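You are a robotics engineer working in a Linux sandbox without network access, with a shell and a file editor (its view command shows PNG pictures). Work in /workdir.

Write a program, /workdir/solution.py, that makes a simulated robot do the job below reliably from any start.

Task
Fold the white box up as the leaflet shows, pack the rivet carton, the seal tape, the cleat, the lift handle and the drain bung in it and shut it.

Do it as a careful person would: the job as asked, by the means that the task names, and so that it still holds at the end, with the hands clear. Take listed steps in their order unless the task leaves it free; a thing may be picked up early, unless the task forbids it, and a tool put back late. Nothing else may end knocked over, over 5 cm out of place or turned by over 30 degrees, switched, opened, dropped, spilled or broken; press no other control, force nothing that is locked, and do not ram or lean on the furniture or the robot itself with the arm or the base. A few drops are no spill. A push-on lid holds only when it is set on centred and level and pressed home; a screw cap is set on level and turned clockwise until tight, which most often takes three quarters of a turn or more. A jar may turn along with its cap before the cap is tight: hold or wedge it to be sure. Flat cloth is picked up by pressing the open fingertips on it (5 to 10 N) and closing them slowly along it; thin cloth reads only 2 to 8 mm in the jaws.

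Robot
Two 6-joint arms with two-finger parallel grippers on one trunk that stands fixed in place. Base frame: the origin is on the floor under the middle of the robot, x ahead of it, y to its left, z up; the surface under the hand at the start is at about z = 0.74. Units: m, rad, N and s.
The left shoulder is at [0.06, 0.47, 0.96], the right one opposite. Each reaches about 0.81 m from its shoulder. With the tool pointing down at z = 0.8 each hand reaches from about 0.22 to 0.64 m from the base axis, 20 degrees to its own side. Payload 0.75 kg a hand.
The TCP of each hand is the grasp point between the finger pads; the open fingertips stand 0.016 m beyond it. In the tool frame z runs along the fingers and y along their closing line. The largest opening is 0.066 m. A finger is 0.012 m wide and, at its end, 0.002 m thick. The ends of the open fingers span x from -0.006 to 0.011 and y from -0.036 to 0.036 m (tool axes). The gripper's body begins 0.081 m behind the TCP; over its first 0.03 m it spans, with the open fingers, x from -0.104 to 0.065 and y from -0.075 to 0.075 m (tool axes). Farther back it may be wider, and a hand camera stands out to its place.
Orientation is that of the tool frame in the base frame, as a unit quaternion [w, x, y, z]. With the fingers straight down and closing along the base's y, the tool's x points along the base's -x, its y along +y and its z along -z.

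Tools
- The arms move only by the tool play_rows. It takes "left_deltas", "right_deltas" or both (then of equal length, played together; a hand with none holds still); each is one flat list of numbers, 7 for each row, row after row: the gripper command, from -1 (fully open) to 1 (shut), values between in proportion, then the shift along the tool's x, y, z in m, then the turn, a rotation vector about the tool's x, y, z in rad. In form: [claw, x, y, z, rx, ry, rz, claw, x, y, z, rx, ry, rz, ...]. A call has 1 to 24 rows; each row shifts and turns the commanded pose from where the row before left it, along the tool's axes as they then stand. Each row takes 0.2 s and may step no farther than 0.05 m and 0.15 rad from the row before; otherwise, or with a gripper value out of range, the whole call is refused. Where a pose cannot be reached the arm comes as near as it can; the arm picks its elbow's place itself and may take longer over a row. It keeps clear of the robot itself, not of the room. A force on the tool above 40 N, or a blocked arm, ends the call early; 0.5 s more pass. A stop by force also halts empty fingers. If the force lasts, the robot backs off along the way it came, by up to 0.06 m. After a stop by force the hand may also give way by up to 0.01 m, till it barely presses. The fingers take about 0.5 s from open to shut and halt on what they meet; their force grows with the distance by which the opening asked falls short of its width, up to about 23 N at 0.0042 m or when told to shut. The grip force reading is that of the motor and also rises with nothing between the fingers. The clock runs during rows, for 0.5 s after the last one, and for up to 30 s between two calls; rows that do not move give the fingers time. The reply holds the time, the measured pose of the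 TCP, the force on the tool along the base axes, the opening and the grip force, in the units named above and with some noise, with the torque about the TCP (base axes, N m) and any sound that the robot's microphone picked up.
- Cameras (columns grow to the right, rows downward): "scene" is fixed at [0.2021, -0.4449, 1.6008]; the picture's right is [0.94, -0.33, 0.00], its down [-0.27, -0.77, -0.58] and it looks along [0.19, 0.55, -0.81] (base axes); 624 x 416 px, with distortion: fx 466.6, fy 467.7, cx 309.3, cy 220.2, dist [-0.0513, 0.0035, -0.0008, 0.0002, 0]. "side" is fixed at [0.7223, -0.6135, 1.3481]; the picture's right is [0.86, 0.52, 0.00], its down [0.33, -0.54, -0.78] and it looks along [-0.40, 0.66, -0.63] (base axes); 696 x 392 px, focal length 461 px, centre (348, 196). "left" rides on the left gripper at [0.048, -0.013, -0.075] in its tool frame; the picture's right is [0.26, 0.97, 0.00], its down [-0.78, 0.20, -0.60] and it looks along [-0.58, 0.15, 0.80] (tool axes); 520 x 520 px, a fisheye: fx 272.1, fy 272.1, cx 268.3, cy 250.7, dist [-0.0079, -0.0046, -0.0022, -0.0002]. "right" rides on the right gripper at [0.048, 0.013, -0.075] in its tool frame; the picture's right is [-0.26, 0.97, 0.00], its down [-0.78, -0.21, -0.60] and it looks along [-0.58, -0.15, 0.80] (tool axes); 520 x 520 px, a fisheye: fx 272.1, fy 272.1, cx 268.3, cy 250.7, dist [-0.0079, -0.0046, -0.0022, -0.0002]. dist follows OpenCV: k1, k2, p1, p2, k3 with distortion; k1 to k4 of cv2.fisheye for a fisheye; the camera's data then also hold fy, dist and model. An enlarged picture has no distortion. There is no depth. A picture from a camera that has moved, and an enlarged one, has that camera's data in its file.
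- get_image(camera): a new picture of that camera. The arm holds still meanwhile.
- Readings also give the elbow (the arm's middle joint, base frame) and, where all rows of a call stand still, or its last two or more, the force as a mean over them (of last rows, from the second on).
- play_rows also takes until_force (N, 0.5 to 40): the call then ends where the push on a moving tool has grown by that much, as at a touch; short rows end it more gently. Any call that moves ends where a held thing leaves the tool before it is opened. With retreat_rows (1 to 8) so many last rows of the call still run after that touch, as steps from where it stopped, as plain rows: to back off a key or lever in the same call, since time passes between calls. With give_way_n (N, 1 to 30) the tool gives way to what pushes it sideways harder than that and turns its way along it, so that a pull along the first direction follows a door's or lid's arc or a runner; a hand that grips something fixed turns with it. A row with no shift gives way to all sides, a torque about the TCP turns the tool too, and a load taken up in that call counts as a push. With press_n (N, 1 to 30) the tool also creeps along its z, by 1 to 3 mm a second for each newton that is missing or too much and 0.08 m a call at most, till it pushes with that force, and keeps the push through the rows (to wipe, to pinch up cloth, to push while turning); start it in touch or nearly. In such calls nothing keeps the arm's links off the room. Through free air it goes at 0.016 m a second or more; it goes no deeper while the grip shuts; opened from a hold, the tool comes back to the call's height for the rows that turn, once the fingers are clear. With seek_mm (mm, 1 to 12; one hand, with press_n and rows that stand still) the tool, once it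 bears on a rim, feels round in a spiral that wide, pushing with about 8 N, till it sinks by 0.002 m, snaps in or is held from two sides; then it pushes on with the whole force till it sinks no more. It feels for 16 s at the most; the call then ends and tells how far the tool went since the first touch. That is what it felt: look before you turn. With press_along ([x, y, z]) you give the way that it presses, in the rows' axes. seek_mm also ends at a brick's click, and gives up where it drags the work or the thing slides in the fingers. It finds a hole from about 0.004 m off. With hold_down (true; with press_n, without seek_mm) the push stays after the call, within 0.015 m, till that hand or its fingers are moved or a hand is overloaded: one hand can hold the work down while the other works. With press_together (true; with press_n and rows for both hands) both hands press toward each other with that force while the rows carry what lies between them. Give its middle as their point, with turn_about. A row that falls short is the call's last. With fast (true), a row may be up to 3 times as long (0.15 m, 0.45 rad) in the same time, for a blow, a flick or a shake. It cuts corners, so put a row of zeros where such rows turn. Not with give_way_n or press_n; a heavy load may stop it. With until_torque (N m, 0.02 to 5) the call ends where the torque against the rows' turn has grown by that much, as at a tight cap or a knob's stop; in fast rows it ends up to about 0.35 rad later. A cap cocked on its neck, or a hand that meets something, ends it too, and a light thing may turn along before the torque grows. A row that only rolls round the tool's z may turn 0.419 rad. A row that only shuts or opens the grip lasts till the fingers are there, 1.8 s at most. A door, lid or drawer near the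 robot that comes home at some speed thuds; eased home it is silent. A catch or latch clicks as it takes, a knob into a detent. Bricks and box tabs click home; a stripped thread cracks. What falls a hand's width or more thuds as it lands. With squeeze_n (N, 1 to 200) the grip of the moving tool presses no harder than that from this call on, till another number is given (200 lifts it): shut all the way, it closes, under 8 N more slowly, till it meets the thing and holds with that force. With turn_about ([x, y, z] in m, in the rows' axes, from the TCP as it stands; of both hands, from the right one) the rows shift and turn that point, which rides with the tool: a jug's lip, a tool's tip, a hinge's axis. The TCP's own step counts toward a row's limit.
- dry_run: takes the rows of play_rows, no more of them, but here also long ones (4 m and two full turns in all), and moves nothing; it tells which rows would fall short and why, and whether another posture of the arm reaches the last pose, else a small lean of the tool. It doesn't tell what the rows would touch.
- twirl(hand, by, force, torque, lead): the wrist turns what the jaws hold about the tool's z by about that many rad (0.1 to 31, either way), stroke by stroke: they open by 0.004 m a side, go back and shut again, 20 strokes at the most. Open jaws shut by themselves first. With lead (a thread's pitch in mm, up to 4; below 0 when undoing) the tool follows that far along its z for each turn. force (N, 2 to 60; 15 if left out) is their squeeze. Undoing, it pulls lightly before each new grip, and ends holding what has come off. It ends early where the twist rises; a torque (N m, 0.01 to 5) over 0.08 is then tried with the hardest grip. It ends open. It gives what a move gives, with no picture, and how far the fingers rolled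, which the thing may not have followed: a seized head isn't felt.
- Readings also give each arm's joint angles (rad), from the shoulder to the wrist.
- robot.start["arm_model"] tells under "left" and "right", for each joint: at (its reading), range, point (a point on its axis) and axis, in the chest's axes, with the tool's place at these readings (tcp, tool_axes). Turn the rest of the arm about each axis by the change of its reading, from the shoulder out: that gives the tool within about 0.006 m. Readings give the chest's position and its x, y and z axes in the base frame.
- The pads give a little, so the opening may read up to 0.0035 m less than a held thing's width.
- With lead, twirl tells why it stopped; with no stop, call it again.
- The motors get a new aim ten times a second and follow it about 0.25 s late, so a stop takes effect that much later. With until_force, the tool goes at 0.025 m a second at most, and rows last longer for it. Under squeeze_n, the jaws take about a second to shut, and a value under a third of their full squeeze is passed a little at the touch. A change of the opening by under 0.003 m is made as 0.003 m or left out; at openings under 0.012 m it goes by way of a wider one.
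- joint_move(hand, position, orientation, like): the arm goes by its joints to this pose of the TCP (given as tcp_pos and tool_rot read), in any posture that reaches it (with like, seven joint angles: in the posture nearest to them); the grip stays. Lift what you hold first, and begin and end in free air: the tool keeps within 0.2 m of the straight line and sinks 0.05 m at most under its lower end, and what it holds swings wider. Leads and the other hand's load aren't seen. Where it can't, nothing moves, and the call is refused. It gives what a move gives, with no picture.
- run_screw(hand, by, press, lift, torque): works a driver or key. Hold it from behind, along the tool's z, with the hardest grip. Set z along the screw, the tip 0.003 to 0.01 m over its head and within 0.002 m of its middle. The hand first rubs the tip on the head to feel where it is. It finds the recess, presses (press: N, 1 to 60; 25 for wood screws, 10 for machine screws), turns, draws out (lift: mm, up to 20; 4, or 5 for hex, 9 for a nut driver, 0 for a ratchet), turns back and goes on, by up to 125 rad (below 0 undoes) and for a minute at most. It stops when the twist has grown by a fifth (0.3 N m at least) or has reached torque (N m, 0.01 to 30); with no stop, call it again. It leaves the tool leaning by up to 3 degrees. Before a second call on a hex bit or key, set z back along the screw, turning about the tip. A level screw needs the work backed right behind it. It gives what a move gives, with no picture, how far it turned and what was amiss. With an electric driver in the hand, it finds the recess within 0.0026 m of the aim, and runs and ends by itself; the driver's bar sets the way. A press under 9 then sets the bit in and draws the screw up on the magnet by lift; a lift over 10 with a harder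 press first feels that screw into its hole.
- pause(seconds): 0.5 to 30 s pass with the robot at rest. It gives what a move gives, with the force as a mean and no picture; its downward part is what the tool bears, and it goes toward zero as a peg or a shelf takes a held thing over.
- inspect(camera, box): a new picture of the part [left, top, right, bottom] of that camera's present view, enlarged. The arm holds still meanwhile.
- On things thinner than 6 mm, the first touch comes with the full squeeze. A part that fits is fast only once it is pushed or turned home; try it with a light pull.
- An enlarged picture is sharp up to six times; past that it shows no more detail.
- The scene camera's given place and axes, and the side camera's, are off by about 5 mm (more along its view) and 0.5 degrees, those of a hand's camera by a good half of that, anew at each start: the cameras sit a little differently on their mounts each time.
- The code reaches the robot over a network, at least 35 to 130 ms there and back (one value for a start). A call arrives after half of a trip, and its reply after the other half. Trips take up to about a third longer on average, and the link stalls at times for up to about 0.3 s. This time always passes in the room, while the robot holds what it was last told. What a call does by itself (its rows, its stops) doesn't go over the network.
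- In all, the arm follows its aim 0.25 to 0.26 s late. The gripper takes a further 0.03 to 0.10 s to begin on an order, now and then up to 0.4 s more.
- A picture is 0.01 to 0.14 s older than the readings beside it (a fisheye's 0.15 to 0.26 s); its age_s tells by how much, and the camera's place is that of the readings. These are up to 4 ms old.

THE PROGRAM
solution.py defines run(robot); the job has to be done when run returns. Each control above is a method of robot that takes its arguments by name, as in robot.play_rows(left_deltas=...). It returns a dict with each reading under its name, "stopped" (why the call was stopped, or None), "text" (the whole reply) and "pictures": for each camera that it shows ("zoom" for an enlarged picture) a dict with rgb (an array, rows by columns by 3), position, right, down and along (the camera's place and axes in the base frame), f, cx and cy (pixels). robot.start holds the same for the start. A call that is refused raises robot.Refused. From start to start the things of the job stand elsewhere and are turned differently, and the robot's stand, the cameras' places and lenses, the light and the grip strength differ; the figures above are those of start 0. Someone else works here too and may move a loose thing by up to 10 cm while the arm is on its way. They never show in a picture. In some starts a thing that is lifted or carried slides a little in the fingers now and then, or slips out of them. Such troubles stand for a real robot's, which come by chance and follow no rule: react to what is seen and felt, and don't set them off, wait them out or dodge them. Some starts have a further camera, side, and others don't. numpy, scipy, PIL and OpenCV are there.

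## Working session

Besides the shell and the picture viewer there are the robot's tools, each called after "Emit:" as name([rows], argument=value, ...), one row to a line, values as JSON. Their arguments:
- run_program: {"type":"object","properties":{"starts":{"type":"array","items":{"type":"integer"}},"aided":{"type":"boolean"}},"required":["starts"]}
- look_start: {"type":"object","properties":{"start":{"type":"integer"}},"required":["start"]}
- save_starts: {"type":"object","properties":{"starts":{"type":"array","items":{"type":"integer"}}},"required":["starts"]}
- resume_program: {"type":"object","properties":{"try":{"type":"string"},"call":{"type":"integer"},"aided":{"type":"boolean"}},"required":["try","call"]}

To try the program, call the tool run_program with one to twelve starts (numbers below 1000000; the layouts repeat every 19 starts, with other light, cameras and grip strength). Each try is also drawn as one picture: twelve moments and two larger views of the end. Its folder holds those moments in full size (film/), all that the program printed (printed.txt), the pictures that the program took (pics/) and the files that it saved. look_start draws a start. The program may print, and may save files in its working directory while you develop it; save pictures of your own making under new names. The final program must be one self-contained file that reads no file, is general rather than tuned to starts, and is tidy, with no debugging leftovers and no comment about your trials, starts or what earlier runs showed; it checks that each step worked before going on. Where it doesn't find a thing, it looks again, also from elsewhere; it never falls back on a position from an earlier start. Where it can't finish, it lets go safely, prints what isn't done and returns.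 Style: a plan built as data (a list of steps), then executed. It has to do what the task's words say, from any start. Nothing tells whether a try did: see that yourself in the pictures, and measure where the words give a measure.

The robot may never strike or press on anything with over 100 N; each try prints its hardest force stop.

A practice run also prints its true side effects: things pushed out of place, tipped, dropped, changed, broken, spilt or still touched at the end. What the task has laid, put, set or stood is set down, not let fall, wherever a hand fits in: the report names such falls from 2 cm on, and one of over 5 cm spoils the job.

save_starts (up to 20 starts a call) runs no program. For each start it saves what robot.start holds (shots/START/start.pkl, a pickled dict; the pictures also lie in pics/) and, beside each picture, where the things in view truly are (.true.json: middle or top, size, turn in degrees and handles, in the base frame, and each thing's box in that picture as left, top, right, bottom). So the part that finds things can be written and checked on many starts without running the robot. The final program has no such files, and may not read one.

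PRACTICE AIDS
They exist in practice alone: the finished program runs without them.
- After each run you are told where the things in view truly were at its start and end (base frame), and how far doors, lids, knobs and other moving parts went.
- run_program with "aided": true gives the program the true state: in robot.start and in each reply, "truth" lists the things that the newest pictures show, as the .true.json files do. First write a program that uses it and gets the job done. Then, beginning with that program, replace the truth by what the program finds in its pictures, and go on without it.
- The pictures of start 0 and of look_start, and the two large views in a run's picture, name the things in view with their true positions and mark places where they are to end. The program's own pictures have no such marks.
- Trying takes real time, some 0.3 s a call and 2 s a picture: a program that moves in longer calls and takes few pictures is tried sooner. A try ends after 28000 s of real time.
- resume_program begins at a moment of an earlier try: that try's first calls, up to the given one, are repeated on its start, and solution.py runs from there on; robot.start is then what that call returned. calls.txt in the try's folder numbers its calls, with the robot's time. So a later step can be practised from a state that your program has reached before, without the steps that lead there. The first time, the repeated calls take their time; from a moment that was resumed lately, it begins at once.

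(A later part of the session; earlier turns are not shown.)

Emit:
run_program(starts=[2], aided=true)

```text
start 2: the program ran to its end; ended at 29 s after 36 calls; force stops 0; side effects: none; picture: runs/003_start2/film.png
truly, at the start (base frame, m): white box middle [0.385, 0.121, 0.741], turned -11.0 degrees; rivet carton middle [0.479, -0.115, 0.75], turned 160.0 degrees; white box inside top [0.386, 0.123, 0.743], turned -11.0 degrees; seal tape middle [0.472, -0.257, 0.749], turned -120.0 degrees; cleat middle [0.576, -0.063, 0.749], turned 158.0 degrees; lift handle middle [0.625, -0.219, 0.75], turned -1.0 degrees; drain bung middle [0.357, -0.17, 0.75], turned 26.0 degrees; voltmeter middle [0.455, -0.345, 0.754], turned -86.0 degrees; cube relay middle [0.53, -0.355, 0.758], turned -85.0 degrees; lamp rocker middle [0.37, -0.33, 0.759], turned -87.0 degrees; power outlet barrel middle [0.455, -0.42, 0.76], turned -90.0 degrees; lamp rocker middle [0.37, -0.386, 0.759], turned -94.0 degrees; cube relay middle [0.53, -0.421, 0.758], turned -93.0 degrees; lamp rocker middle [0.37, -0.442, 0.759], turned -88.0 degrees; main switch grip middle [0.455, -0.488, 0.756], turned -96.0 degrees; white box left side middle [0.261, 0.145, 0.741], turned to 0.0 degrees (shut 90.0, open 0.0)
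truly, at the end (base frame, m): white box middle [0.385, 0.121, 0.741], turned -11.0 degrees; rivet carton middle [0.479, -0.115, 0.75], turned 160.0 degrees; white box inside top [0.386, 0.123, 0.743], turned -11.0 degrees; seal tape middle [0.472, -0.257, 0.749], turned -120.0 degrees; cleat middle [0.576, -0.063, 0.749], turned 158.0 degrees; lift handle middle [0.625, -0.219, 0.75], turned -1.0 degrees; drain bung middle [0.357, -0.17, 0.75], turned 26.0 degrees; voltmeter middle [0.455, -0.345, 0.754], turned -86.0 degrees; cube relay middle [0.53, -0.355, 0.758], turned -85.0 degrees; lamp rocker middle [0.37, -0.33, 0.759], turned -87.0 degrees; power outlet barrel middle [0.455, -0.42, 0.76], turned -90.0 degrees; lamp rocker middle [0.37, -0.386, 0.759], turned -94.0 degrees; cube relay middle [0.53, -0.421, 0.758], turned -93.0 degrees; lamp rocker middle [0.37, -0.442, 0.759], turned -88.0 degrees; main switch grip middle [0.455, -0.488, 0.756], turned -96.0 degrees; white box left side middle [0.261, 0.145, 0.741], turned to 0.0 degrees (shut 90.0, open 0.0)
truly, parts that move: white box left side turns from 90 (shut) to 0 (open) degrees: 0 at the start, 0 to 0 on the way, 0 at the end; white box back wall turns from 90 (shut) to 0 (open) degrees: -0 at the start, -0 to -0 on the way, -0 at the end; white box left back ear turns from 90 (shut) to 0 (open) degrees: 0 at the start, 0 to 0 on the way, 0 at the end; white box front wall turns from 90 (shut) to 0 (open) degrees: -0 at the start, -0 to -0 on the way, -0 at the end; white box left front ear turns from 90 (shut) to 0 (open) degrees: -0 at the start, -0 to -0 on the way, -0 at the end; white box wall top turns from 90 (shut) to 0 (open) degrees: -0 at the start, -0 to -0 on the way, -0 at the end
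s the last pose from here)', 'left hand would fall short': 'row 2 (row 2: joint 2 at its end (1 is at the shoulder); short by 0.288 m and 0.0 rad; no clear posture reaches the last pose from here)', 'truth': [{'name': 'white box', 'centre': [0.385, 0.121, 0.741], 'size': [0.203, 0.153, 0.003], 'yaw': -11.0, 'tilt': 0, 'foot_top_z': [0.74, 0.743]}, {'name': 'rivet carton', 'centre': [0.479, -0.115, 0.75], 'size': [0.056, 0.038, 0.02], 'yaw': 160.0, 'tilt': 0, 'foot_top_z': [0.74, 0.76]}, {'name': 'white box inside', 'top': [0.386, 0.123, 0.743], 'size': [0.176, 0.116], 'yaw': -11.0}, {'name': 'seal tape', 'centre': [0.472, -0.257, 0.749], 'size': [0.05, 0.05, 0.019], 'yaw': -120.0, 'tilt': 0, 'foot_top_z': [0.74, 0.759]}, {'name': 'cleat', 'centre': [0.576, -0.063, 0.749], 'size': [0.086, 0.018, 0.019], 'yaw': 158.0, 'tilt': 0, 'foot_top_z': [0.74, 0.759]}, {'name': 'lift handle', 'centre': [0.625, -0.219, 0.75], 'size': [0.094, 0.022, 0.022], 'yaw': -1.0, 'tilt': 0, 'foot_top_z': [0.739, 0.761]}, {'name': 'drain bung', 'centre': [0.357, -0.17, 0.75], 'size': [0.054, 0.038, 0.02], 'yaw': 26.0, 'tilt': 11, 'foot_top_z': [0.736, 0.763]}, {'name': 'voltmeter', 'centre': [0.455, -0.345, 0.754], 'size': [0.05, 0.031, 0.029], 'yaw': -86.0, 'tilt': 0, 'foot_top_z': [0.74, 0.769]}, {'name': 'cube relay', 'centre': [0.53, -0.355, 0.758], 'size': [0.028, 0.028, 0.036], 'yaw': -85.0, 'tilt': 0, 'foot_top_z': [0.74, 0.775]}, {'name': 'lamp rocker', 'centre': [0.37, -0.33, 0.759], 'size': [0.025, 0.046, 0.039], 'yaw': -87.0, 'tilt': 0, 'foot_top_z': [0.74, 0.779]}, {'name': 'power outlet barrel', 'centre': [0.455, -0.42, 0.76], 'size': [0.037, 0.037, 0.04], 'yaw': -90.0, 'tilt': 0, 'foot_top_z': [0.74, 0.78]}, {'name': 'lamp rocker', 'centre': [0.37, -0.386, 0.759], 'size': [0.025, 0.046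, 0.039], 'yaw': -94.0, 'tilt': 0, 'foot_top_z': [0.74, 0.779]}, {'name': 'cube relay', 'centre': [0.53, -0.421, 0.758], 'size': [0.028, 0.028, 0.036], 'yaw': -93.0, 'tilt': 0, 'foot_top_z': [0.74, 0.775]}, {'name': 'lamp rocker', 'centre': [0.37, -0.442, 0.759], 'size': [0.025, 0.046, 0.039], 'yaw': -88.0, 'tilt': 0, 'foot_top_z': [0.74, 0.779]}, {'name': 'main switch grip', 'centre': [0.455, -0.488, 0.756], 'size': [0.032, 0.032, 0.032], 'yaw': -96.0, 'tilt': 0, 'foot_top_z': [0.74, 0.772]}, {'name': 'white box left side', 'centre': [0.261, 0.145, 0.741], 'moves': 'turns', 'axis': [0.19, 0.98, 0.0], 'pivot': [0.286, 0.14, 0.741], 'now': 0.0, 'shut_open': [90.0, 0.0]}], 'pictures': {}}
```

```bash
cd /workdir; cut -c1-700 runs/003_start2/printed.txt; ls runs/003_start2/pics; python3 -c "
import sys;print(sys.version)
import pkgutil;print([m.name for m in pkgutil.iter_modules() if 'site-packages' in str(m.module_finder.path)])"
```

```text
0.0 [0.3286, 0.1298, 1.0177] [-0.007, 0.001, 1.0, 0.009] [0.5, 0.1, -1.1] None ['scene', 'right', 'left', 'side'] 1.1444091796875e-05
0.8 [0.3286, 0.1296, 1.0177] [-0.007, 0.001, 1.0, 0.009] [0.4, -0.3, 0.2] None [] 0.45268750190734863
time: 0.8
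left_tcp_pos: [0.3286, 0.1296, 1.0177]
left_tool_rot: [-0.007, 0.001, 1.0, 0.009]
left_ft_force: [0.4, -0.3, 0.2]
left_mean force: [1.36, -1.41, 1.14]
left_ft_torque: [-0.07, 0.02, -0.02]
left_grip_width: 0.066
left_gripper_force: 0.0
left_joint angles: [0.902, 0.274, 0.0, 1.347, 0.0, 1.541, 0.899]
left_elbow: [0.146, 0.3609, 1.2328]
right_tcp_pos: [0.4603, -0.3343, 0.9817]
right_tool_rot: [-0.012, -0.002, 1.0, -0.005]
right_ft_force: [-2.7, -1.0, -1.3]
right_mean force: [-2.24, -0.75, -0.61]
right_ft_torque: [-0.05, -0.05, 0.02]
right_grip_width: 0.066
right_gripper_force: 0.0
right_joint angles: [0.328, 0.253, 0.0, 1.499, -0.002, 1.417, 0.323]
right_elbow: [0.186, -0.427, 1.235]
left joints allow a turn about the tool's z of: [3.84, -2.094]
chest position: [0.0, 0.0, 0.9598]
chest axes: [[1.0, 0.0, 0.0], [0.0, 1.0, 0.0], [0.0, 0.0, 1.0]]
dict_keys(['stopped', 'text', 'time', 'left_tcp_pos', 'left_tool_rot', 'left_ft_force', 'left_mean force', 'left_ft_torque', 'left_grip_width', 'left_gripper_force', 'left_joint angles', 'left_elbow', 'right_tcp_pos', 'right_tool_rot', 'right_ft_force', 'right_mean force', 'right_ft_torque', 'right_grip_width', 'right_gripper_force', 'right_joint angles', 'right_elbow', "left joints allow a turn about the tool's z of", 'chest position', 'chest axes', 'truth', 'pictures'])
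1.6 [0.3286, 0.1298, 1.0177] [-0.007, 0.001, 1.0, 0.009] [-0.5, 1.8, -0.7] None [] 0.8846290111541748
3.0 [0.3265, 0.1328, 0.9248] [-0.003, 0.001, 1.0, 0.004] [0.8, -0.2, 2.5] None [] 1.6621763706207275
3.7 [0.3263, 0.1328, 0.9243] [-0.003, 0.001, 1.0, 0.003] [0.5, 0.0, 1.9] None [] 2.093052387237549
5.1 [0.3269, 0.1318, 1.0109] [-0.014, 0.001, 1.0, 0.018] [0.4, -0.6, -2.8] None [] 2.867077589035034
5.9 [0.3267, 0.1322, 1.0116] [-0.014, 0.001, 1.0, 0.018] [-0.7, -0.1, -2.5] None [] 3.6172571182250977
7.3 [0.3279, 0.1311, 0.9261] [-0.003, 0.001, 1.0, 0.004] [-0.2, 0.4, 1.3] None [] 4.4598846435546875
8.1 [0.328, 0.131, 0.9258] [-0.003, 0.001, 1.0, 0.004] [-0.1, -0.4, 2.4] None [] 4.914406061172485
9.5 [0.3265, 0.1324, 1.0092] [-0.013, 0.001, 1.0, 0.017] [0.1, -1.2, -2.7] None [] 5.759498119354248
10.2 [0.3264, 0.1325, 1.0099] [-0.014, 0.001, 1.0, 0.017] [0.1, 1.0, -3.2] None [] 6.19606876373291
11.6 [0.3291, 0.1299, 0.9209] [-0.003, 0.001, 1.0, 0.004] [1.2, -0.6, 2.1] None [] 7.318946123123169
12.4 [0.3289, 0.1297, 0.9203] [-0.003, 0.001, 1.0, 0.003] [0.5, -0.7, 2.0] None [] 7.763359069824219
13.8 [0.3282, 0.1304, 1.0105] [-0.013, 0.001, 1.0, 0.017] [0.0, -0.4, -2.3] None [] 8.583184003829956
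14.6 [0.3283, 0.1303, 1.0119] [-0.013, 0.001, 1.0, 0.017] [-0.1, -0.8, -2.5] None [] 9.017545938491821
15.3 [0.3284, 0.1299, 1.0126] [-0.012, 0.001, 1.0, 0.016] [4.1, -3.7, 0.4] None [] 9.444757223129272
16.1 [0.3272, 0.1285, 1.014] [-0.01, 0.001, 1.0, 0.013] [5.8, -5.0, 0.8] None [] 10.160795211791992
16.9 [0.3256, 0.1282, 1.0133] [-0.01, 0.001, 1.0, 0.013] [4.9, -5.1, 1.7] None [] 10.616243362426758
17.8 [0.323, 0.1281, 1.0137] [-0.01, 0.001, 1.0, 0.013] [4.3, -6.4, 1.4] None [] 11.089437007904053
18.5 [0.3222, 0.1287, 1.0137] [-0.01, 0.001, 1.0, 0.013] [4.8, -6.3, 1.2] None [] 11.541377305984497
19.3 [0.3196, 0.1291, 1.0136] [-0.01, 0.001, 1.0, 0.013] [4.1, -4.8, 0.5] None [] 11.987744569778442
20.1 [0.3183, 0.1296, 1.0136] [-0.01, 0.0, 1.0, 0.013] [3.5, -5.6, 1.6] None [] 12.428454160690308
20.9 [0.3161, 0.1293, 1.0137] [-0.01, 0.001, 1.0, 0.013] [4.3, -4.5, 1.7] None [] 12.88368272781372
21.6 [0.316, 0.1293, 1.0137] [-0.01, 0.001, 1.0, 0.013] [3.4, -3.9, 0.8] None [] 13.635812997817993
22.4 [0.3155, 0.1299, 1.0137] [-0.01, 0.001, 1.0, 0.015] [-1.3, 1.2, -1.1] None [] 14.063606977462769
23.2 [0.3163, 0.13, 1.0147] [-0.01, 0.001, 1.0, 0.014] [-2.8, 1.4, -2.6] None [] 14.520008563995361
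24.0 [0.318, 0.1299, 1.0161] [-0.009, 0.001, 1.0, 0.012] [-2.6, 3.2, -2.2] None [] 14.97089147567749
24.8 [0.3195, 0.1298, 1.0176] [-0.008, 0.001, 1.0, 0.01] [-3.7, 3.9, -1.3] None [] 15.399850368499756
25.6 [0.3211, 0.1292, 1.0189] [-0.007, 0.001, 1.0, 0.009] [-3.6, 4.7, -2.8] None [] 15.814220428466797
26.3 [0.3237, 0.1297, 1.0187] [-0.007, 0.001, 1.0, 0.009] [-3.9, 4.0, -2.3] None [] 16.239144802093506
27.1 [0.325, 0.1289, 1.0195] [-0.007, 0.002, 1.0, 0.009] [-3.7, 4.2, -1.9] None [] 16.91124439239502
28.3 [0.3274, 0.1287, 1.019] [-0.006, 0.002, 1.0, 0.009] [-0.9, 1.8, 0.0] None [] 17.53035306930542
taken dict_keys(['stopped', 'text', 'taken', 'truth', 'pictures']) ['white box', 'rivet carton', 'white box inside', 'seal tape', 'cleat', 'lift handle', 'drain bung', 'voltmeter', 'cube relay', 'lamp rocker', 'power outlet barrel', 'lamp rocker', 'cube relay', 'lamp rocker', 'main switch grip', 'white box left side'] 18.39671277999878
2.93 times; it has an f, cx and cy of its own {'position': array([0.2803, 0.1138, 1.0937]), 'right': array([-0.2521,  0.9675,  0.0203]), 'down': array([0.7838, 0.1918, 0.5907]), 'along': array([ 0.5676,  0.1647, -0.8067]), 'f': 796.3, 'cx': 288.7, 'cy': 397.1, 'age_s': 0.196, 'rgb': (520, 520, 3)} 18.987315893173218
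{'stopped': None, 'text': 'left hand would fall short: row 2 (row 2: joint 2 at its end (1 is at the shoulder); short by 0.288 m and 0.0 rad; no clear posture reaches the last pose from here)', 'left hand would fall short': 'row 2 (row 2: joint 2 at its end (1 is at the shoulder); short by 0.288 m and 0.0 rad; no clear posture reaches the last pose from here)', 'truth': [{'name': 'white box', 'centre': [0.385, 0.121, 0.741], 'size': [0.203, 0.153, 0.003], 'yaw': -11.0, 'tilt': 0, 'foot_top_z': [0.74, 0.743]}, {'name': 'rivet carton', 'centre': [0.479, -0.115, 0.75], 'size': [0.056, 0.038, 0.02], 'yaw': 160.0, 'tilt': 0, 'foot_top_z': [0.74, 0.76]}, {'name': 'white box inside', 'top': [0.386,
000_left.json
000_left.png
000_right.json
000_right.png
000_scene.json
000_scene.png
000_side.json
000_side.png
037_left.json
037_left.png
038_zoom.json
038_zoom.png
039_zoom.json
039_zoom.png
040_side.json
040_side.png
3.13.15 (main, Aug  5 2026, 12:25:43) [GCC 15.3.0]
['OpenGL', 'PIL', 'absl', 'etils', 'fsspec', 'glfw', 'importlib_resources', 'mujoco', 'numpy', 'scipy', 'typing_extensions', 'zipp']
```

```bash
cd /workdir; python3 -c "
import cv2,glob,numpy as np
d='runs/003_start2/pics/'
ims=[cv2.imread(d+x) for x in ['037_left.png','038_zoom.png','039_zoom.png']]
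ims=[cv2.resize(i,(int(i.shape[1]*520/i.shape[0]),520)) for i in ims]
cv2.imwrite('pics/a.png',np.hstack(ims))
import mujoco;print(mujoco.__version__)
"
```

```text
3.10.0
```

View /workdir/pics/a.png

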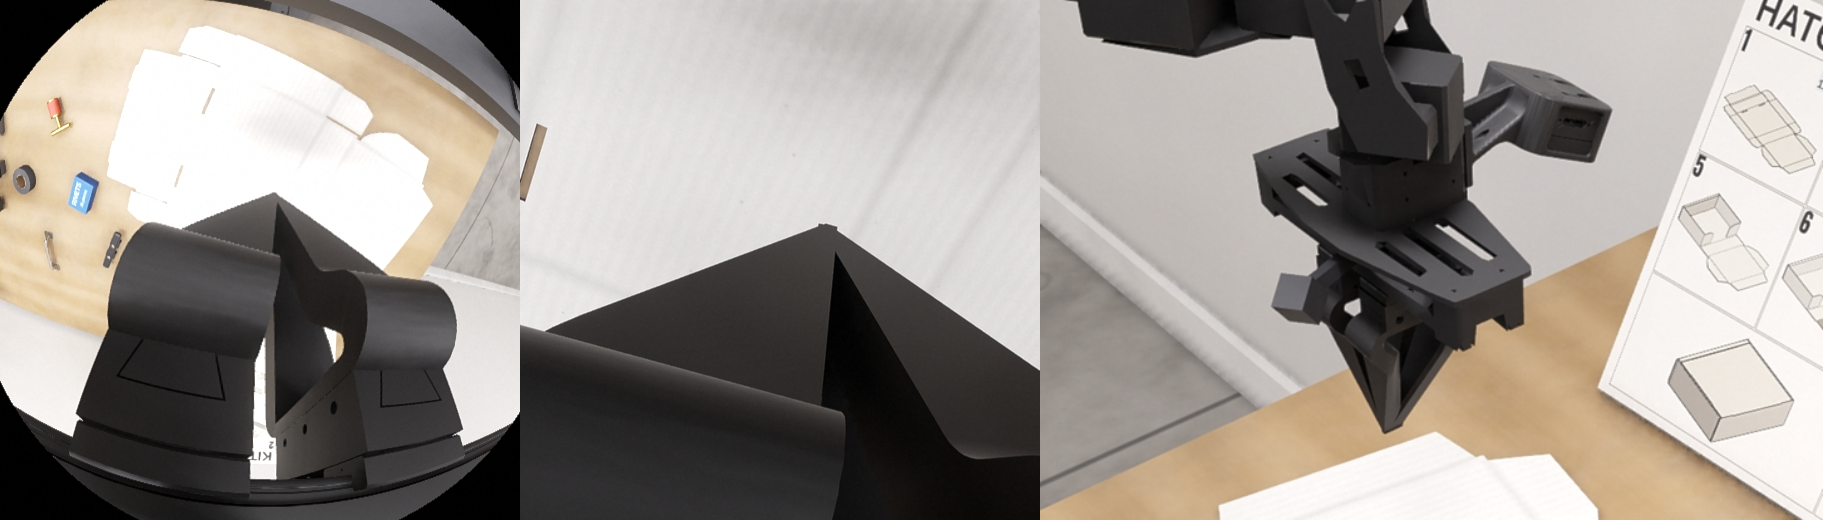

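```bash
cd /workdir; mkdir -p dev; cat > dev/geo0.py <<'EOF'
import json,glob,numpy as np,collections
acc=collections.defaultdict(list)
for i in range(19):
    d={}
    for f in glob.glob(f'shots/{i}/pics/*.true.json'):
        for t in json.load(open(f))['things']: d[t['name']]=t
    b=d['white box']; c=np.array(b['centre']); a=np.radians(b['yaw'])
    R=np.array([[np.cos(a),np.sin(a),0],[-np.sin(a),np.cos(a),0],[0,0,1]])
    for n,t in d.items():
        if 'moves' in t:
            acc[n].append(np.r_[R@(t['centre']-c),R@(t['pivot']-c),R@(np.array(t.get('handles',[c])[0])-c)]*1000)
np.set_printoptions(precision=1,suppress=True,linewidth=200)
for n,v in sorted(acc.items()): print(n.ljust(28),len(v),np.mean(v,0)[[0,1,3,4,6,7]], np.std(v,0).max().round(1))
EOF
python3 dev/geo0.py
```

```text
white box back wall          11 [  0.  101.3  -0.2  76.6   0.    0. ] 0.6
white box front wall         16 [   0.2 -101.3   -0.1  -76.4    0.     0. ] 0.7
white box inner wall         11 [   0.3 -156.5    0.3 -132.4    0.1 -172.8] 1.3
white box left back ear      7 [-126.2  100.6 -126.9   72.9 -116.1  121.4] 0.8
white box left front ear     12 [-126.1 -102.5 -126.8  -73.2 -116.2 -125.2] 0.9
white box left lid wing      2 [-115.6  200.2  -96.6  197.1 -129.7  211.4] 1.3
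white box left side          14 [-126.3   -0.  -101.4   -0.1    0.     0. ] 0.7
white box lid                2 [  0.3 196.9   0.4 125.6   0.    0. ] 1.4
white box right back ear     3 [126.1 100.9 126.8  73.4 121.5 122. ] 0.8
white box right front ear    9 [ 126.4 -102.1  127.2  -73.   122.3 -125. ] 0.8
white box right lid wing     1 [115.  200.8  96.  198.5 129.6 212.4] 0.0
white box right side         8 [126.1   0.4 101.4   0.4   0.    0. ] 0.6
white box wall top           13 [   0.2 -129.1    0.3 -125.6    0.     0. ] 0.9
```

```bash
cd /workdir; cat > dev/base.py <<'EOF'
import numpy as np
import cv2
from scipy.spatial.transform import Rotation as Rot
from scipy.optimize import least_squares
from scipy import ndimage

HANDS = ("left", "right")
SIDE = {"left": 1.0, "right": -1.0}


def unit(v):
    v = np.asarray(v, float)
    return v / np.linalg.norm(v)


def rotm(v):
    return cv2.Rodrigues(np.asarray(v, float))[0]


def rotv(m):
    return Rot.from_matrix(m).as_rotvec()


def rx(a):
    c, s = np.cos(a), np.sin(a)
    return np.array([[1, 0, 0], [0, c, -s], [0, s, c]])


def ry(a):
    c, s = np.cos(a), np.sin(a)
    return np.array([[c, 0, s], [0, 1, 0], [-s, 0, c]])


def rz(a):
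    c, s = np.cos(a), np.sin(a)
    return np.array([[c, -s, 0], [s, c, 0], [0, 0, 1]])


def pose(p, r):
    t = np.eye(4)
    t[:3, :3], t[:3, 3] = r, p
    return t


def inv(t):
    return pose(-t[:3, :3].T @ t[:3, 3], t[:3, :3].T)


def read_pose(reply, hand):
    w, x, y, z = reply[hand + "_tool_rot"]
    return pose(reply[hand + "_tcp_pos"], Rot.from_quat([x, y, z, w]).as_matrix())


def read_joints(reply, hand):
    return np.delete(np.array(reply[hand + "_joint angles"], float), 2)


DOWN = np.diag([-1.0, 1.0, -1.0])
EOF
cat > dev/kin0.py <<'EOF'
exec(open('dev/base.py').read())
import pickle
np.set_printoptions(precision=4,suppress=True,linewidth=200)
for i in (0,5,11):
  s=pickle.load(open(f'shots/{i}/start.pkl','rb'))
  print(s['chest position'])
  for h in HANDS:
    m=s['arm_model'][h]
    T=np.eye(4); out=[]
    for k in (0,1,3,4,5,6):
        p=np.array(m['point'][k]);a=np.array(m['axis'][k])
        out.append(np.r_[T[:3,:3]@p+T[:3,3],T[:3,:3]@a])
        R=rotm(unit(a)*-m['at'][k]); T=T@pose(p-R@p,R)
    if i==0: print(h);print(np.array(out))
    print((T@pose(m['tcp'],np.array(m['tool_axes']).T))[:3])
for i in range(19):
  s=pickle.load(open(f'shots/{i}/start.pkl','rb'))
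  print(i,s['left_tcp_pos'],s['left_tool_rot'],s['right_tcp_pos'],s['right_tool_rot'],s['chest position'][2],s['pictures']['left']['f'],s['pictures']['left']['rgb'].shape,s['pictures']['scene']['f'])
EOF
python3 dev/kin0.py
```

```text
[-0.0002, 0.0002, 0.96]
left
[[ 0.06    0.47   -0.048   0.      0.     -1.    ]
 [ 0.06    0.47    0.     -0.      1.      0.    ]
 [ 0.1195  0.47    0.3    -0.      1.     -0.    ]
 [ 0.1196  0.47    0.5     0.     -0.     -1.    ]
 [ 0.1195  0.47    0.6001  0.      1.     -0.0001]
 [ 0.1195  0.47    0.7048  0.     -0.0001 -1.    ]]
[[ 1.      0.0009 -0.0008  0.1194]
 [-0.0008  1.      0.0001  0.47  ]
 [ 0.0008 -0.0001  1.      0.7998]]
right
[[ 0.06   -0.47   -0.0481  0.      0.      1.    ]
 [ 0.06   -0.47    0.      0.      1.      0.    ]
 [ 0.1196 -0.47    0.3     0.      1.      0.    ]
 [ 0.1196 -0.47    0.5     0.0001  0.      1.    ]
 [ 0.1196 -0.4701  0.6     0.      1.      0.    ]
 [ 0.1196 -0.47    0.7048  0.0001 -0.0001  1.    ]]
[[ 1.     -0.0008 -0.0007  0.1196]
 [ 0.0008  1.     -0.0001 -0.4701]
 [ 0.0007  0.0001  1.      0.7998]]
[0.0002, 0.0, 0.96]
[[ 1.      0.0007 -0.0006  0.1196]
 [-0.0007  1.     -0.      0.47  ]
 [ 0.0006 -0.      1.      0.7998]]
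[[ 1.     -0.0008 -0.0008  0.1195]
 [ 0.0009  1.      0.     -0.47  ]
 [ 0.0008  0.      1.      0.7998]]
[-0.0001, -0.0, 0.96]
[[ 1.      0.0009 -0.0007  0.1194]
 [-0.0009  1.      0.      0.4701]
 [ 0.0008 -0.0001  1.      0.7997]]
[[ 1.     -0.0008 -0.0006  0.1196]
 [ 0.0007  1.     -0.     -0.47  ]
 [ 0.0006  0.0001  1.      0.7997]]
0 [0.3325, 0.1193, 0.9986] [-0.008, 0.001, 1.0, 0.01] [0.3755, -0.181, 0.9936] [-0.009, -0.002, 1.0, -0.008] 0.96 272.1 (520, 520, 3) 466.6
1 [0.3399, 0.0964, 1.0346] [-0.007, 0.002, 1.0, 0.01] [0.4483, -0.2748, 0.9652] [-0.009, -0.002, 1.0, -0.006] 0.9602 272.1 (520, 520, 3) 390.9
2 [0.3286, 0.1298, 1.0177] [-0.007, 0.001, 1.0, 0.009] [0.4614, -0.3339, 0.9818] [-0.01, -0.002, 1.0, -0.004] 0.9598 272.1 (520, 520, 3) 556.0
3 [0.3899, 0.1494, 0.9666] [-0.008, 0.001, 1.0, 0.008] [0.3696, -0.1928, 0.9868] [-0.008, -0.002, 1.0, -0.008] 0.9601 272.1 (520, 520, 3) 478.2
4 [0.4036, 0.2568, 0.9882] [-0.01, 0.001, 1.0, 0.006] [0.3214, -0.147, 1.0115] [-0.006, -0.003, 1.0, -0.01] 0.9599 272.1 (520, 520, 3) 445.2
5 [0.3441, 0.0756, 0.9637] [-0.007, 0.003, 1.0, 0.01] [0.374, -0.1855, 1.0064] [-0.009, -0.002, 1.0, -0.008] 0.96 272.1 (520, 520, 3) 406.2
6 [0.3524, 0.0254, 1.0284] [-0.007, 0.003, 1.0, 0.011] [0.4326, -0.2917, 0.9822] [-0.01, -0.002, 1.0, -0.004] 0.9602 272.1 (520, 520, 3) 395.5
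7 [0.324, 0.1409, 0.9975] [-0.007, 0.002, 1.0, 0.009] [0.3602, -0.2104, 0.9808] [-0.009, -0.002, 1.0, -0.008] 0.96 272.1 (520, 520, 3) 469.4
8 [0.3492, 0.0466, 1.0013] [-0.008, 0.003, 1.0, 0.01] [0.4253, -0.3415, 0.9758] [-0.01, -0.001, 1.0, -0.004] 0.9601 272.1 (520, 520, 3) 443.9
9 [0.3479, 0.2311, 1.0613] [-0.01, 0.002, 1.0, 0.007] [0.2852, -0.0306, 0.9421] [-0.006, -0.003, 1.0, -0.011] 0.9599 272.1 (520, 520, 3) 407.9
10 [0.357, 0.2183, 1.0489] [-0.009, 0.001, 1.0, 0.007] [0.3899, -0.1454, 0.9763] [-0.008, -0.003, 1.0, -0.007] 0.9598 272.1 (520, 520, 3) 521.9
11 [0.3667, 0.2937, 0.972] [-0.009, 0.001, 1.0, 0.005] [0.3668, -0.6603, 0.9657] [-0.012, 0.001, 1.0, 0.007] 0.96 272.1 (520, 520, 3) 534.2
12 [0.3183, 0.1533, 1.0114] [-0.008, 0.001, 1.0, 0.01] [0.3321, -0.1171, 0.9976] [-0.007, -0.004, 1.0, -0.009] 0.9598 272.1 (520, 520, 3) 372.5
13 [0.3461, 0.0662, 0.9979] [-0.006, 0.003, 1.0, 0.01] [0.3894, -0.2746, 0.9941] [-0.01, -0.001, 1.0, -0.006] 0.9601 272.1 (520, 520, 3) 416.8
14 [0.3164, 0.1591, 1.0267] [-0.007, 0.001, 1.0, 0.009] [0.2819, -0.0584, 1.0637] [-0.006, -0.004, 1.0, -0.01] 0.9601 272.1 (520, 520, 3) 415.7
15 [0.3168, 0.1575, 1.048] [-0.007, 0.002, 1.0, 0.009] [0.2805, -0.0631, 0.9431] [-0.006, -0.003, 1.0, -0.01] 0.9598 272.1 (520, 520, 3) 556.0
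16 [0.3379, 0.1018, 0.9763] [-0.006, 0.002, 1.0, 0.01] [0.3596, -0.2111, 0.9698] [-0.008, -0.003, 1.0, -0.007] 0.9599 272.1 (520, 520, 3) 556.0
17 [0.2776, 0.0817, 1.066] [-0.005, 0.002, 1.0, 0.01] [0.3688, -0.1947, 0.9774] [-0.009, -0.002, 1.0, -0.007] 0.9601 272.1 (520, 520, 3) 511.5
18 [0.3421, 0.0878, 0.9692] [-0.006, 0.001, 1.0, 0.01] [0.3111, -0.1674, 1.0603] [-0.007, -0.003, 1.0, -0.009] 0.96 272.1 (520, 520, 3) 393.8
```

```bash
cd /workdir; cat >> dev/base.py <<'EOF'
UPPER, FORE, HAND = np.array([0.05955, 0.0, 0.3]), 0.3, 0.1998
LIMITS = np.array([[-3.05, 3.05], [-1.81, 1.22], [0.035, 3.10], [-3.05, 3.05], [-1.83, 2.199], [-3.05, 3.05]])


def shoulder(hand):
    return np.array([0.06, 0.47 * SIDE[hand], 0.96])


def chain(hand, q):
    """Tool pose, and a point on each joint's axis with that axis."""
    s = -SIDE[hand]
    r1 = rz(s * q[0])
    r2 = r1 @ ry(q[1])
    r3 = r2 @ ry(q[2])
    r4 = r3 @ rz(s * q[3])
    r5 = r4 @ ry(q[4])
    p0 = shoulder(hand)
    elbow = p0 + r2 @ UPPER
    wrist = elbow + FORE * r3[:, 2]
    points = np.array([p0, p0, elbow, wrist, wrist, wrist])
    axes = np.array([[0, 0, s], r1[:, 1], r1[:, 1], s * r3[:, 2], r4[:, 1], s * r5[:, 2]])
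    return pose(wrist + HAND * r5[:, 2], r5 @ rz(s * q[5])), points, axes


def fk(hand, q):
    return chain(hand, q)[0]


def jacobian(hand, q):
    t, points, axes = chain(hand, q)
    return np.vstack([np.cross(axes, t[:3, 3] - points).T, axes.T])


def ik(hand, t):
    """Joint angles (elbow up, wrist bent forward) for a tool pose; None when it is too far."""
    s = -SIDE[hand]
    w = t[:3, 3] - HAND * t[:3, 2] - shoulder(hand)
    head, d, a = np.arctan2(w[1], w[0]), np.linalg.norm(w), np.linalg.norm(UPPER)
    if d >= a + FORE - 1e-4:
        return None
    skew = np.arctan2(UPPER[0], UPPER[2])
    q2 = np.arctan2(np.hypot(w[0], w[1]), w[2]) - np.arccos((a * a + d * d - FORE ** 2) / (2 * a * d)) - skew
    q3 = np.pi - np.arccos((a * a + FORE ** 2 - d * d) / (2 * a * FORE)) + skew
    m = (rz(head) @ ry(q2 + q3)).T @ t[:3, :3]
    return np.array([s * head, q2, q3, s * np.arctan2(m[1, 2], m[0, 2]), np.arccos(np.clip(m[2, 2], -1, 1)),
                     s * np.arctan2(m[2, 1], -m[2, 0])])


class Camera:
    """A picture with its lens and its place."""

    def __init__(self, pic):
        self.rgb = np.asarray(pic["rgb"])
        self.f = np.array([pic["f"], pic.get("fy", pic["f"])], float)
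        self.c = np.array([pic["cx"], pic["cy"]], float)
        self.model, self.dist = pic.get("model"), pic.get("dist")
        u, _, vt = np.linalg.svd(np.column_stack([pic["right"], pic["down"], pic["along"]]))
        self.t = pose(pic["position"], u @ vt)

    def lens(self, p):
        """Pixels of points given in the camera's axes."""
        if self.model == "fisheye":
            r = np.maximum(np.hypot(p[..., 0], p[..., 1]), 1e-9)
            th, k = np.arctan2(r, p[..., 2]), self.dist
            t2 = np.minimum(th, 1.6) ** 2
            xy = p[..., :2] * (th * (1 + t2 * (k[0] + t2 * (k[1] + t2 * (k[2] + t2 * k[3])))) / r)[..., None]
        else:
            xy = p[..., :2] / np.maximum(p[..., 2:], 1e-4)
            if self.dist is not None:
                k1, k2, p1, p2, k3 = self.dist
                x, y = np.clip(xy[..., 0], -1.5, 1.5), np.clip(xy[..., 1], -1.5, 1.5)
                r2 = x * x + y * y
                g = 1 + r2 * (k1 + r2 * (k2 + r2 * k3))
                xy = np.stack([x * g + 2 * p1 * x * y + p2 * (r2 + 2 * x * x),
                               y * g + p1 * (r2 + 2 * y * y) + 2 * p2 * x * y], -1)
        return xy * self.f + self.c - 0.5

    def project(self, p):
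        return self.lens((np.asarray(p, float) - self.t[:3, 3]) @ self.t[:3, :3])

    def rays(self, px):
        xy = (np.asarray(px, float).reshape(-1, 2) + 0.5 - self.c) / self.f
        if self.model == "fisheye":
            rd, k = np.maximum(np.hypot(*xy.T), 1e-9), self.dist
            th = rd.copy()
            for _ in range(8):
                t2 = th * th
                th = rd / (1 + t2 * (k[0] + t2 * (k[1] + t2 * (k[2] + t2 * k[3]))))
            d = np.column_stack([xy * (np.sin(th) / rd)[:, None], np.cos(th)])
        else:
            if self.dist is not None:
                xy = cv2.undistortPoints(xy[:, None], np.eye(3), np.asarray(self.dist, float))[:, 0]
            d = np.column_stack([xy, np.ones(len(xy))])
        return (d / np.linalg.norm(d, axis=1)[:, None]) @ self.t[:3, :3].T

    def on_plane(self, px, z):
        d = self.rays(px)
        return self.t[:3, 3] + d * ((z - self.t[2, 3]) / d[:, 2])[:, None]
EOF
cat > dev/simple.py <<'EOF'
import pickle, time
np.set_printoptions(precision=4,suppress=True,linewidth=200)
class Simple:
    def __init__(s, robot):
        s.robot=robot; s.r=robot.start; s.log=[]
        s.cmd={}; s.claw={h:-1 for h in HANDS}
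        for h in HANDS:
            s.cmd[h]=pose(np.array(s.r[h+'_tcp_pos']),DOWN)
        s.rec()
    def rec(s):
        s.log.append(dict(kind='move',cmd={h:s.cmd[h].copy() for h in HANDS},r={k:v for k,v in s.r.items() if k!='pictures'}))
    def go(s,v=0.03,w=0.12,wait=1,**tg):
        n=max([1]+[int(np.ceil(max(np.linalg.norm(t[:3,3]-s.cmd[h][:3,3])/v,np.linalg.norm(rotv(s.cmd[h][:3,:3].T@t[:3,:3]))/w))) for h,t in tg.items()])
        rows={}
        for h,t in tg.items():
            c=s.cmd[h]; dv=rotv(c[:3,:3].T@t[:3,:3])/n; dp=(t[:3,3]-c[:3,3])/n; R=c[:3,:3]; rows[h]=[]
            for k in range(n):
                rows[h].append([s.claw[h],*(R.T@dp),*dv]); R=R@rotm(dv)
            rows[h]+=[[s.claw[h],0,0,0,0,0,0]]*wait
            s.cmd[h]=t.copy()
        for k in range(0,n+wait,24):
            s.r=s.robot.play_rows(**{h+'_deltas':[float(x) for row in rows[h][k:k+24] for x in row] for h in tg})
            if s.r['stopped']: print('STOP',s.r['stopped'])
        s.rec()
    def pic(s,cam,box=None):
        r=s.robot.get_image(camera=cam) if box is None else s.robot.inspect(camera=cam,box=[int(b) for b in box])
        p=r['pictures'][cam if box is None else 'zoom']
        s.log.append(dict(kind='pic',cam=cam,box=box,p=p,truth=r.get('truth')))
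        return Camera(p)
    def zoom(s,cam,p,rad):
        c=Camera(s.robot.start['pictures'][cam])
        if cam in HANDS: c.t=read_pose(s.r,cam)@inv(read_pose(s.robot.start,cam))@c.t
        u=c.project(p); k=c.f[0]*rad/np.linalg.norm(p-c.t[:3,3]); H,W=c.rgb.shape[:2]
        return s.pic(cam,[max(0,u[0]-k),max(0,u[1]-k),min(W,u[0]+k),min(H,u[1]+k)])
    def save(s): pickle.dump(s.log,open('log.pkl','wb'))
EOF
cat > dev/e1.py <<'EOF'
def run(robot):
    s=Simple(robot)
    c=np.array([0.35,0.149,0.743]); B=rz(np.radians(-11))
    s.go(left=pose([0.1,0.15,1.15],DOWN))
    s.pic('scene'); s.pic('side')
    s.zoom('scene',c+B@[0,0.07,0],0.24)
    for u,v in ((0,-0.11),(0,0.07),(0,0.24)):
        s.zoom('scene',c+B@[u,v,0],0.12)
    # the fingers
    sc=Camera(robot.start['pictures']['scene'])
    p=np.array([0.42,0.33,1.05]); d=unit(sc.t[:3,3]-p); print(d)
    z=unit(np.array([0.2,0,-1])-d*(d@[0.2,0,-1]))
    for claw in (-1,1):
      s.claw['left']=claw
      for x in (-d,np.cross(d,z)*np.sign(-np.cross(d,z)[0]),d)[::-claw]:
        T=pose(p,np.column_stack([x,np.cross(z,x),z])); print(ik('left',T))
        if abs(ik('left',T)[5])>3: continue
        s.go(left=T); s.zoom('scene',p-0.035*z+[0,0,-0.005],0.07)
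        if claw<0: s.zoom('scene',p-0.1*z,0.15)
    s.save()
EOF
cat dev/base.py dev/simple.py dev/e1.py > solution.py
```

```text
(no output)
```

Emit:
run_program(starts=[13])

```text
start 13: the program ran to its end; ended at 23 s after 22 calls; force stops 0; side effects: none; picture: runs/004_start13/film.png
truly, at the start (base frame, m): white box middle [0.35, 0.149, 0.741], turned -11.0 degrees; rivet carton middle [0.335, -0.312, 0.75], turned -141.0 degrees; white box inside top [0.35, 0.15, 0.743], turned -11.0 degrees; seal tape middle [0.479, -0.23, 0.749], turned 99.0 degrees; cleat middle [0.541, -0.03, 0.749], turned -68.0 degrees; lift handle middle [0.427, -0.1, 0.75], turned 81.0 degrees; drain bung middle [0.326, -0.186, 0.75], turned -30.0 degrees; white box front wall middle [0.331, 0.049, 0.741], turned to -0.0 degrees (shut 90.0, open 0.0); white box wall top middle [0.326, 0.022, 0.741], turned to -0.0 degrees (shut 90.0, open 0.0); lamp rocker middle [0.32, -0.38, 0.759], turned -87.0 degrees; voltmeter middle [0.405, -0.395, 0.754], turned -86.0 degrees; white box inner wall middle [0.321, -0.005, 0.741], turned to -0.0 degrees (shut 90.0, open 0.0); cube relay middle [0.48, -0.405, 0.758], turned -85.0 degrees; white box right front ear middle [0.454, 0.025, 0.741], turned to -0.0 degrees (shut 90.0, open 0.0); white box right side middle [0.474, 0.125, 0.741], turned to 0.0 degrees (shut 90.0, open 0.0); lamp rocker middle [0.32, -0.436, 0.759], turned -94.0 degrees
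truly, at the end (base frame, m): white box middle [0.35, 0.149, 0.741], turned -11.0 degrees; rivet carton middle [0.335, -0.312, 0.75], turned -141.0 degrees; white box inside top [0.35, 0.15, 0.743], turned -11.0 degrees; seal tape middle [0.479, -0.23, 0.749], turned 99.0 degrees; cleat middle [0.541, -0.03, 0.749], turned -68.0 degrees; lift handle middle [0.427, -0.1, 0.75], turned 81.0 degrees; drain bung middle [0.326, -0.186, 0.75], turned -30.0 degrees; lamp rocker middle [0.32, -0.38, 0.759], turned -87.0 degrees; voltmeter middle [0.405, -0.395, 0.754], turned -86.0 degrees; cube relay middle [0.48, -0.405, 0.758], turned -85.0 degrees; lamp rocker middle [0.32, -0.436, 0.759], turned -94.0 degrees; power outlet barrel middle [0.405, -0.47, 0.76], turned -90.0 degrees; white box lid middle [0.387, 0.343, 0.741], turned to 0.0 degrees (shut 90.0, open 0.0); cube relay middle [0.48, -0.471, 0.758], turned -93.0 degrees; white box right lid wing middle [0.501, 0.324, 0.741], turned to 0.0 degrees (shut 90.0, open 0.0); white box lid flap middle [0.404, 0.433, 0.741], turned to 0.0 degrees (shut 90.0, open 0.0)
truly, parts that move: white box front wall turns from 90 (shut) to 0 (open) degrees: -0 at the start, -0 to -0 on the way, -0 at the end; white box wall top turns from 90 (shut) to 0 (open) degrees: -0 at the start, -0 to -0 on the way, -0 at the end; white box inner wall turns from 90 (shut) to 0 (open) degrees: -0 at the start, -0 to -0 on the way, -0 at the end; white box right front ear turns from 90 (shut) to 0 (open) degrees: -0 at the start, -0 to -0 on the way, -0 at the end; white box right side turns from 90 (shut) to 0 (open) degrees: 0 at the start, 0 to 0 on the way, 0 at the end; white box lid turns from 90 (shut) to 0 (open) degrees: 0 at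 the start, 0 to 0 on the way, 0 at the end; white box right lid wing turns from 90 (shut) to 0 (open) degrees: 0 at the start, 0 to 0 on the way, 0 at the end; white box lid flap turns from 90 (shut) to 0 (open) degrees: 0 at the start, 0 to 0 on the way, 0 at the end
[0.1442 0.7456 0.6507]
[ 0.7232  0.1021  1.6537 -0.7307  1.5443  2.0928]
[ 0.7232  0.1021  1.6537 -0.7307  1.5443  0.522 ]
[ 0.7232  0.1021  1.6537 -0.7307  1.5443 -1.0488]
[ 0.7232  0.1021  1.6537 -0.7307  1.5443 -1.0488]
[ 0.7232  0.1021  1.6537 -0.7307  1.5443  0.522 ]
[ 0.7232  0.1021  1.6537 -0.7307  1.5443  2.0928]
```

```bash
cd /workdir; ls runs/004_start13 runs/004_start13/pics | grep -v json | tr '\n' ' '; cat > dev/mont.py <<'EOF'
import sys,cv2,numpy as np,os
def mont(ims,cols,h=400,out='pics/a.png',names=None):
    o=[]
    for k,i in enumerate(ims):
        n=None
        if isinstance(i,str): n=os.path.basename(i)[:-4]; i=cv2.imread(i)
        if names: n=names[k]
        i=cv2.resize(i,(int(round(i.shape[1]*h/i.shape[0])),h),interpolation=cv2.INTER_AREA if h<i.shape[0] else cv2.INTER_CUBIC)
        if n: cv2.putText(i,n,(4,16),0,0.5,(0,0,0),3); cv2.putText(i,n,(4,16),0,0.5,(0,255,255),1)
        o.append(i)
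    rows=[np.hstack(o[k:k+cols]) for k in range(0,len(o),cols)]
    W=max(r.shape[1] for r in rows)
    cv2.imwrite(out,np.vstack([np.pad(r,((0,0),(0,W-r.shape[1]),(0,0))) for r in rows]))
if __name__=='__main__': mont(sys.argv[3:],int(sys.argv[1]),int(sys.argv[2]))
EOF
python3 dev/mont.py 3 416 $(ls runs/004_start13/pics/*zoom.png | tail -9)
```

```text
runs/004_start13: calls.txt film film.png log.pkl pics printed.txt solution.py  runs/004_start13/pics: 000_left.png 000_right.png 000_scene.png 000_side.png 002_scene.png 003_side.png 004_zoom.png 005_zoom.png 006_zoom.png 007_zoom.png 009_zoom.png 010_zoom.png 013_zoom.png 014_zoom.png 016_zoom.png 017_zoom.png 020_zoom.png 022_zoom.png 025_zoom.png 
```

View /workdir/pics/a.png

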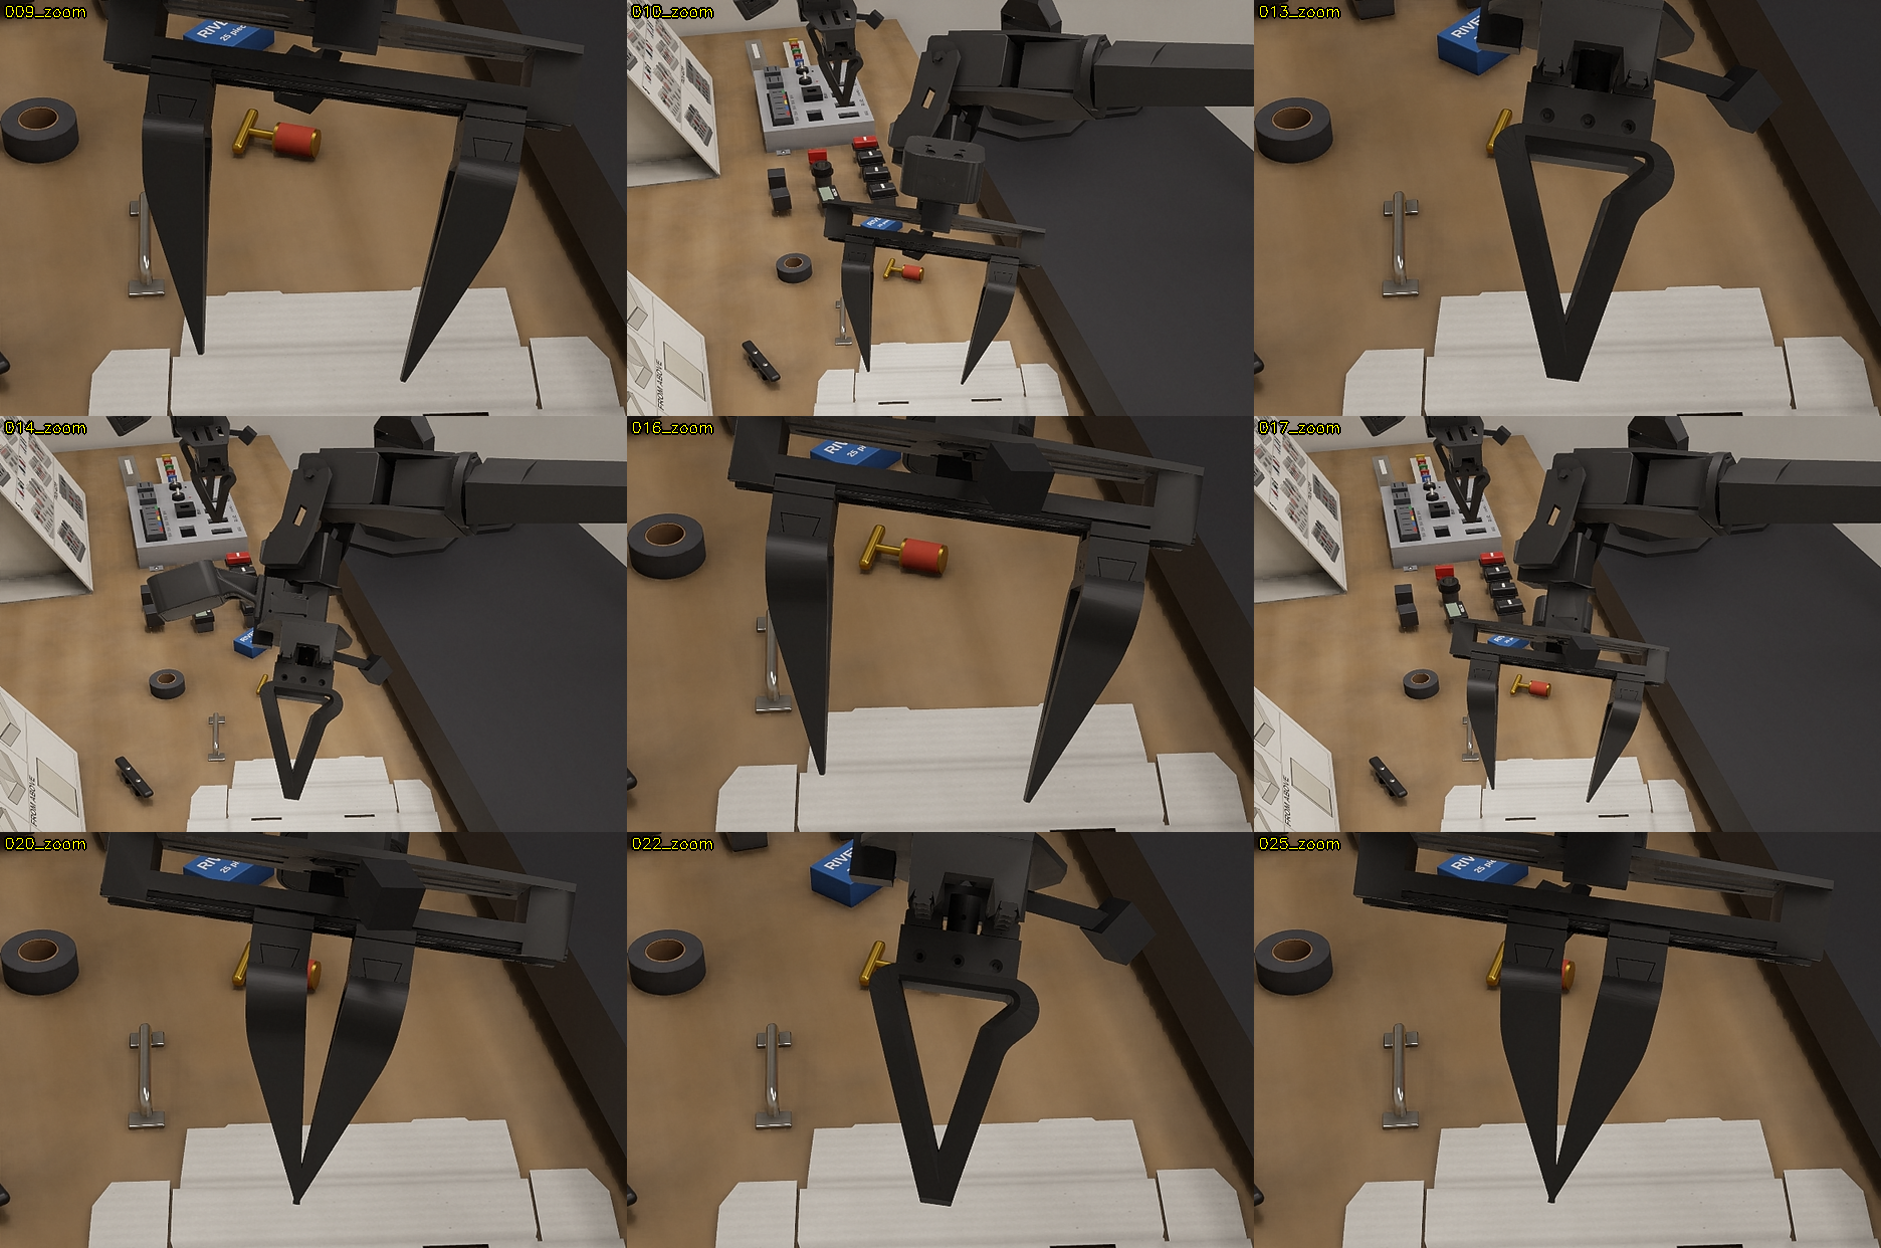

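```bash
cd /workdir; cat > dev/rect0.py <<'EOF'
exec(open('dev/base.py').read())
import pickle
L=pickle.load(open('runs/004_start13/log.pkl','rb'))
P=[Camera(l['p']) for l in L if l['kind']=='pic']
c=np.array([0.35,0.149,0.743]); B=rz(np.radians(-11))
S=3
us=np.arange(-170*S,170*S)/S; vs=np.arange(-200*S,330*S)/S
V,U=np.meshgrid(vs,us)
W=c+np.stack([U,V,0*U],-1)@B.T/1000
out=np.zeros(U.shape+(3,),np.uint8)
for cam in (P[2],P[3],P[5],P[4]):
    px=cam.project(W).astype(np.float32)
    im=cv2.remap(cam.rgb[:,:,::-1],px[...,0],px[...,1],cv2.INTER_CUBIC)
    ok=(px[...,0]>2)&(px[...,1]>2)&(px[...,0]<cam.rgb.shape[1]-3)&(px[...,1]<cam.rgb.shape[0]-3)
    out[ok]=im[ok]
for v in range(-200,330,20):
    for u in range(-160,170,20):
        cv2.circle(out,((v+200)*S,(u+170)*S),1,(255,0,0),-1)
    cv2.putText(out,str(v),((v+200)*S-10,14),0,0.4,(255,0,0))
for u in range(-160,170,20): cv2.putText(out,str(u),(2,(u+170)*S+4),0,0.4,(255,0,0))
cv2.imwrite('pics/a.png',out)
EOF
python3 dev/rect0.py
```

```text
(no output)
```

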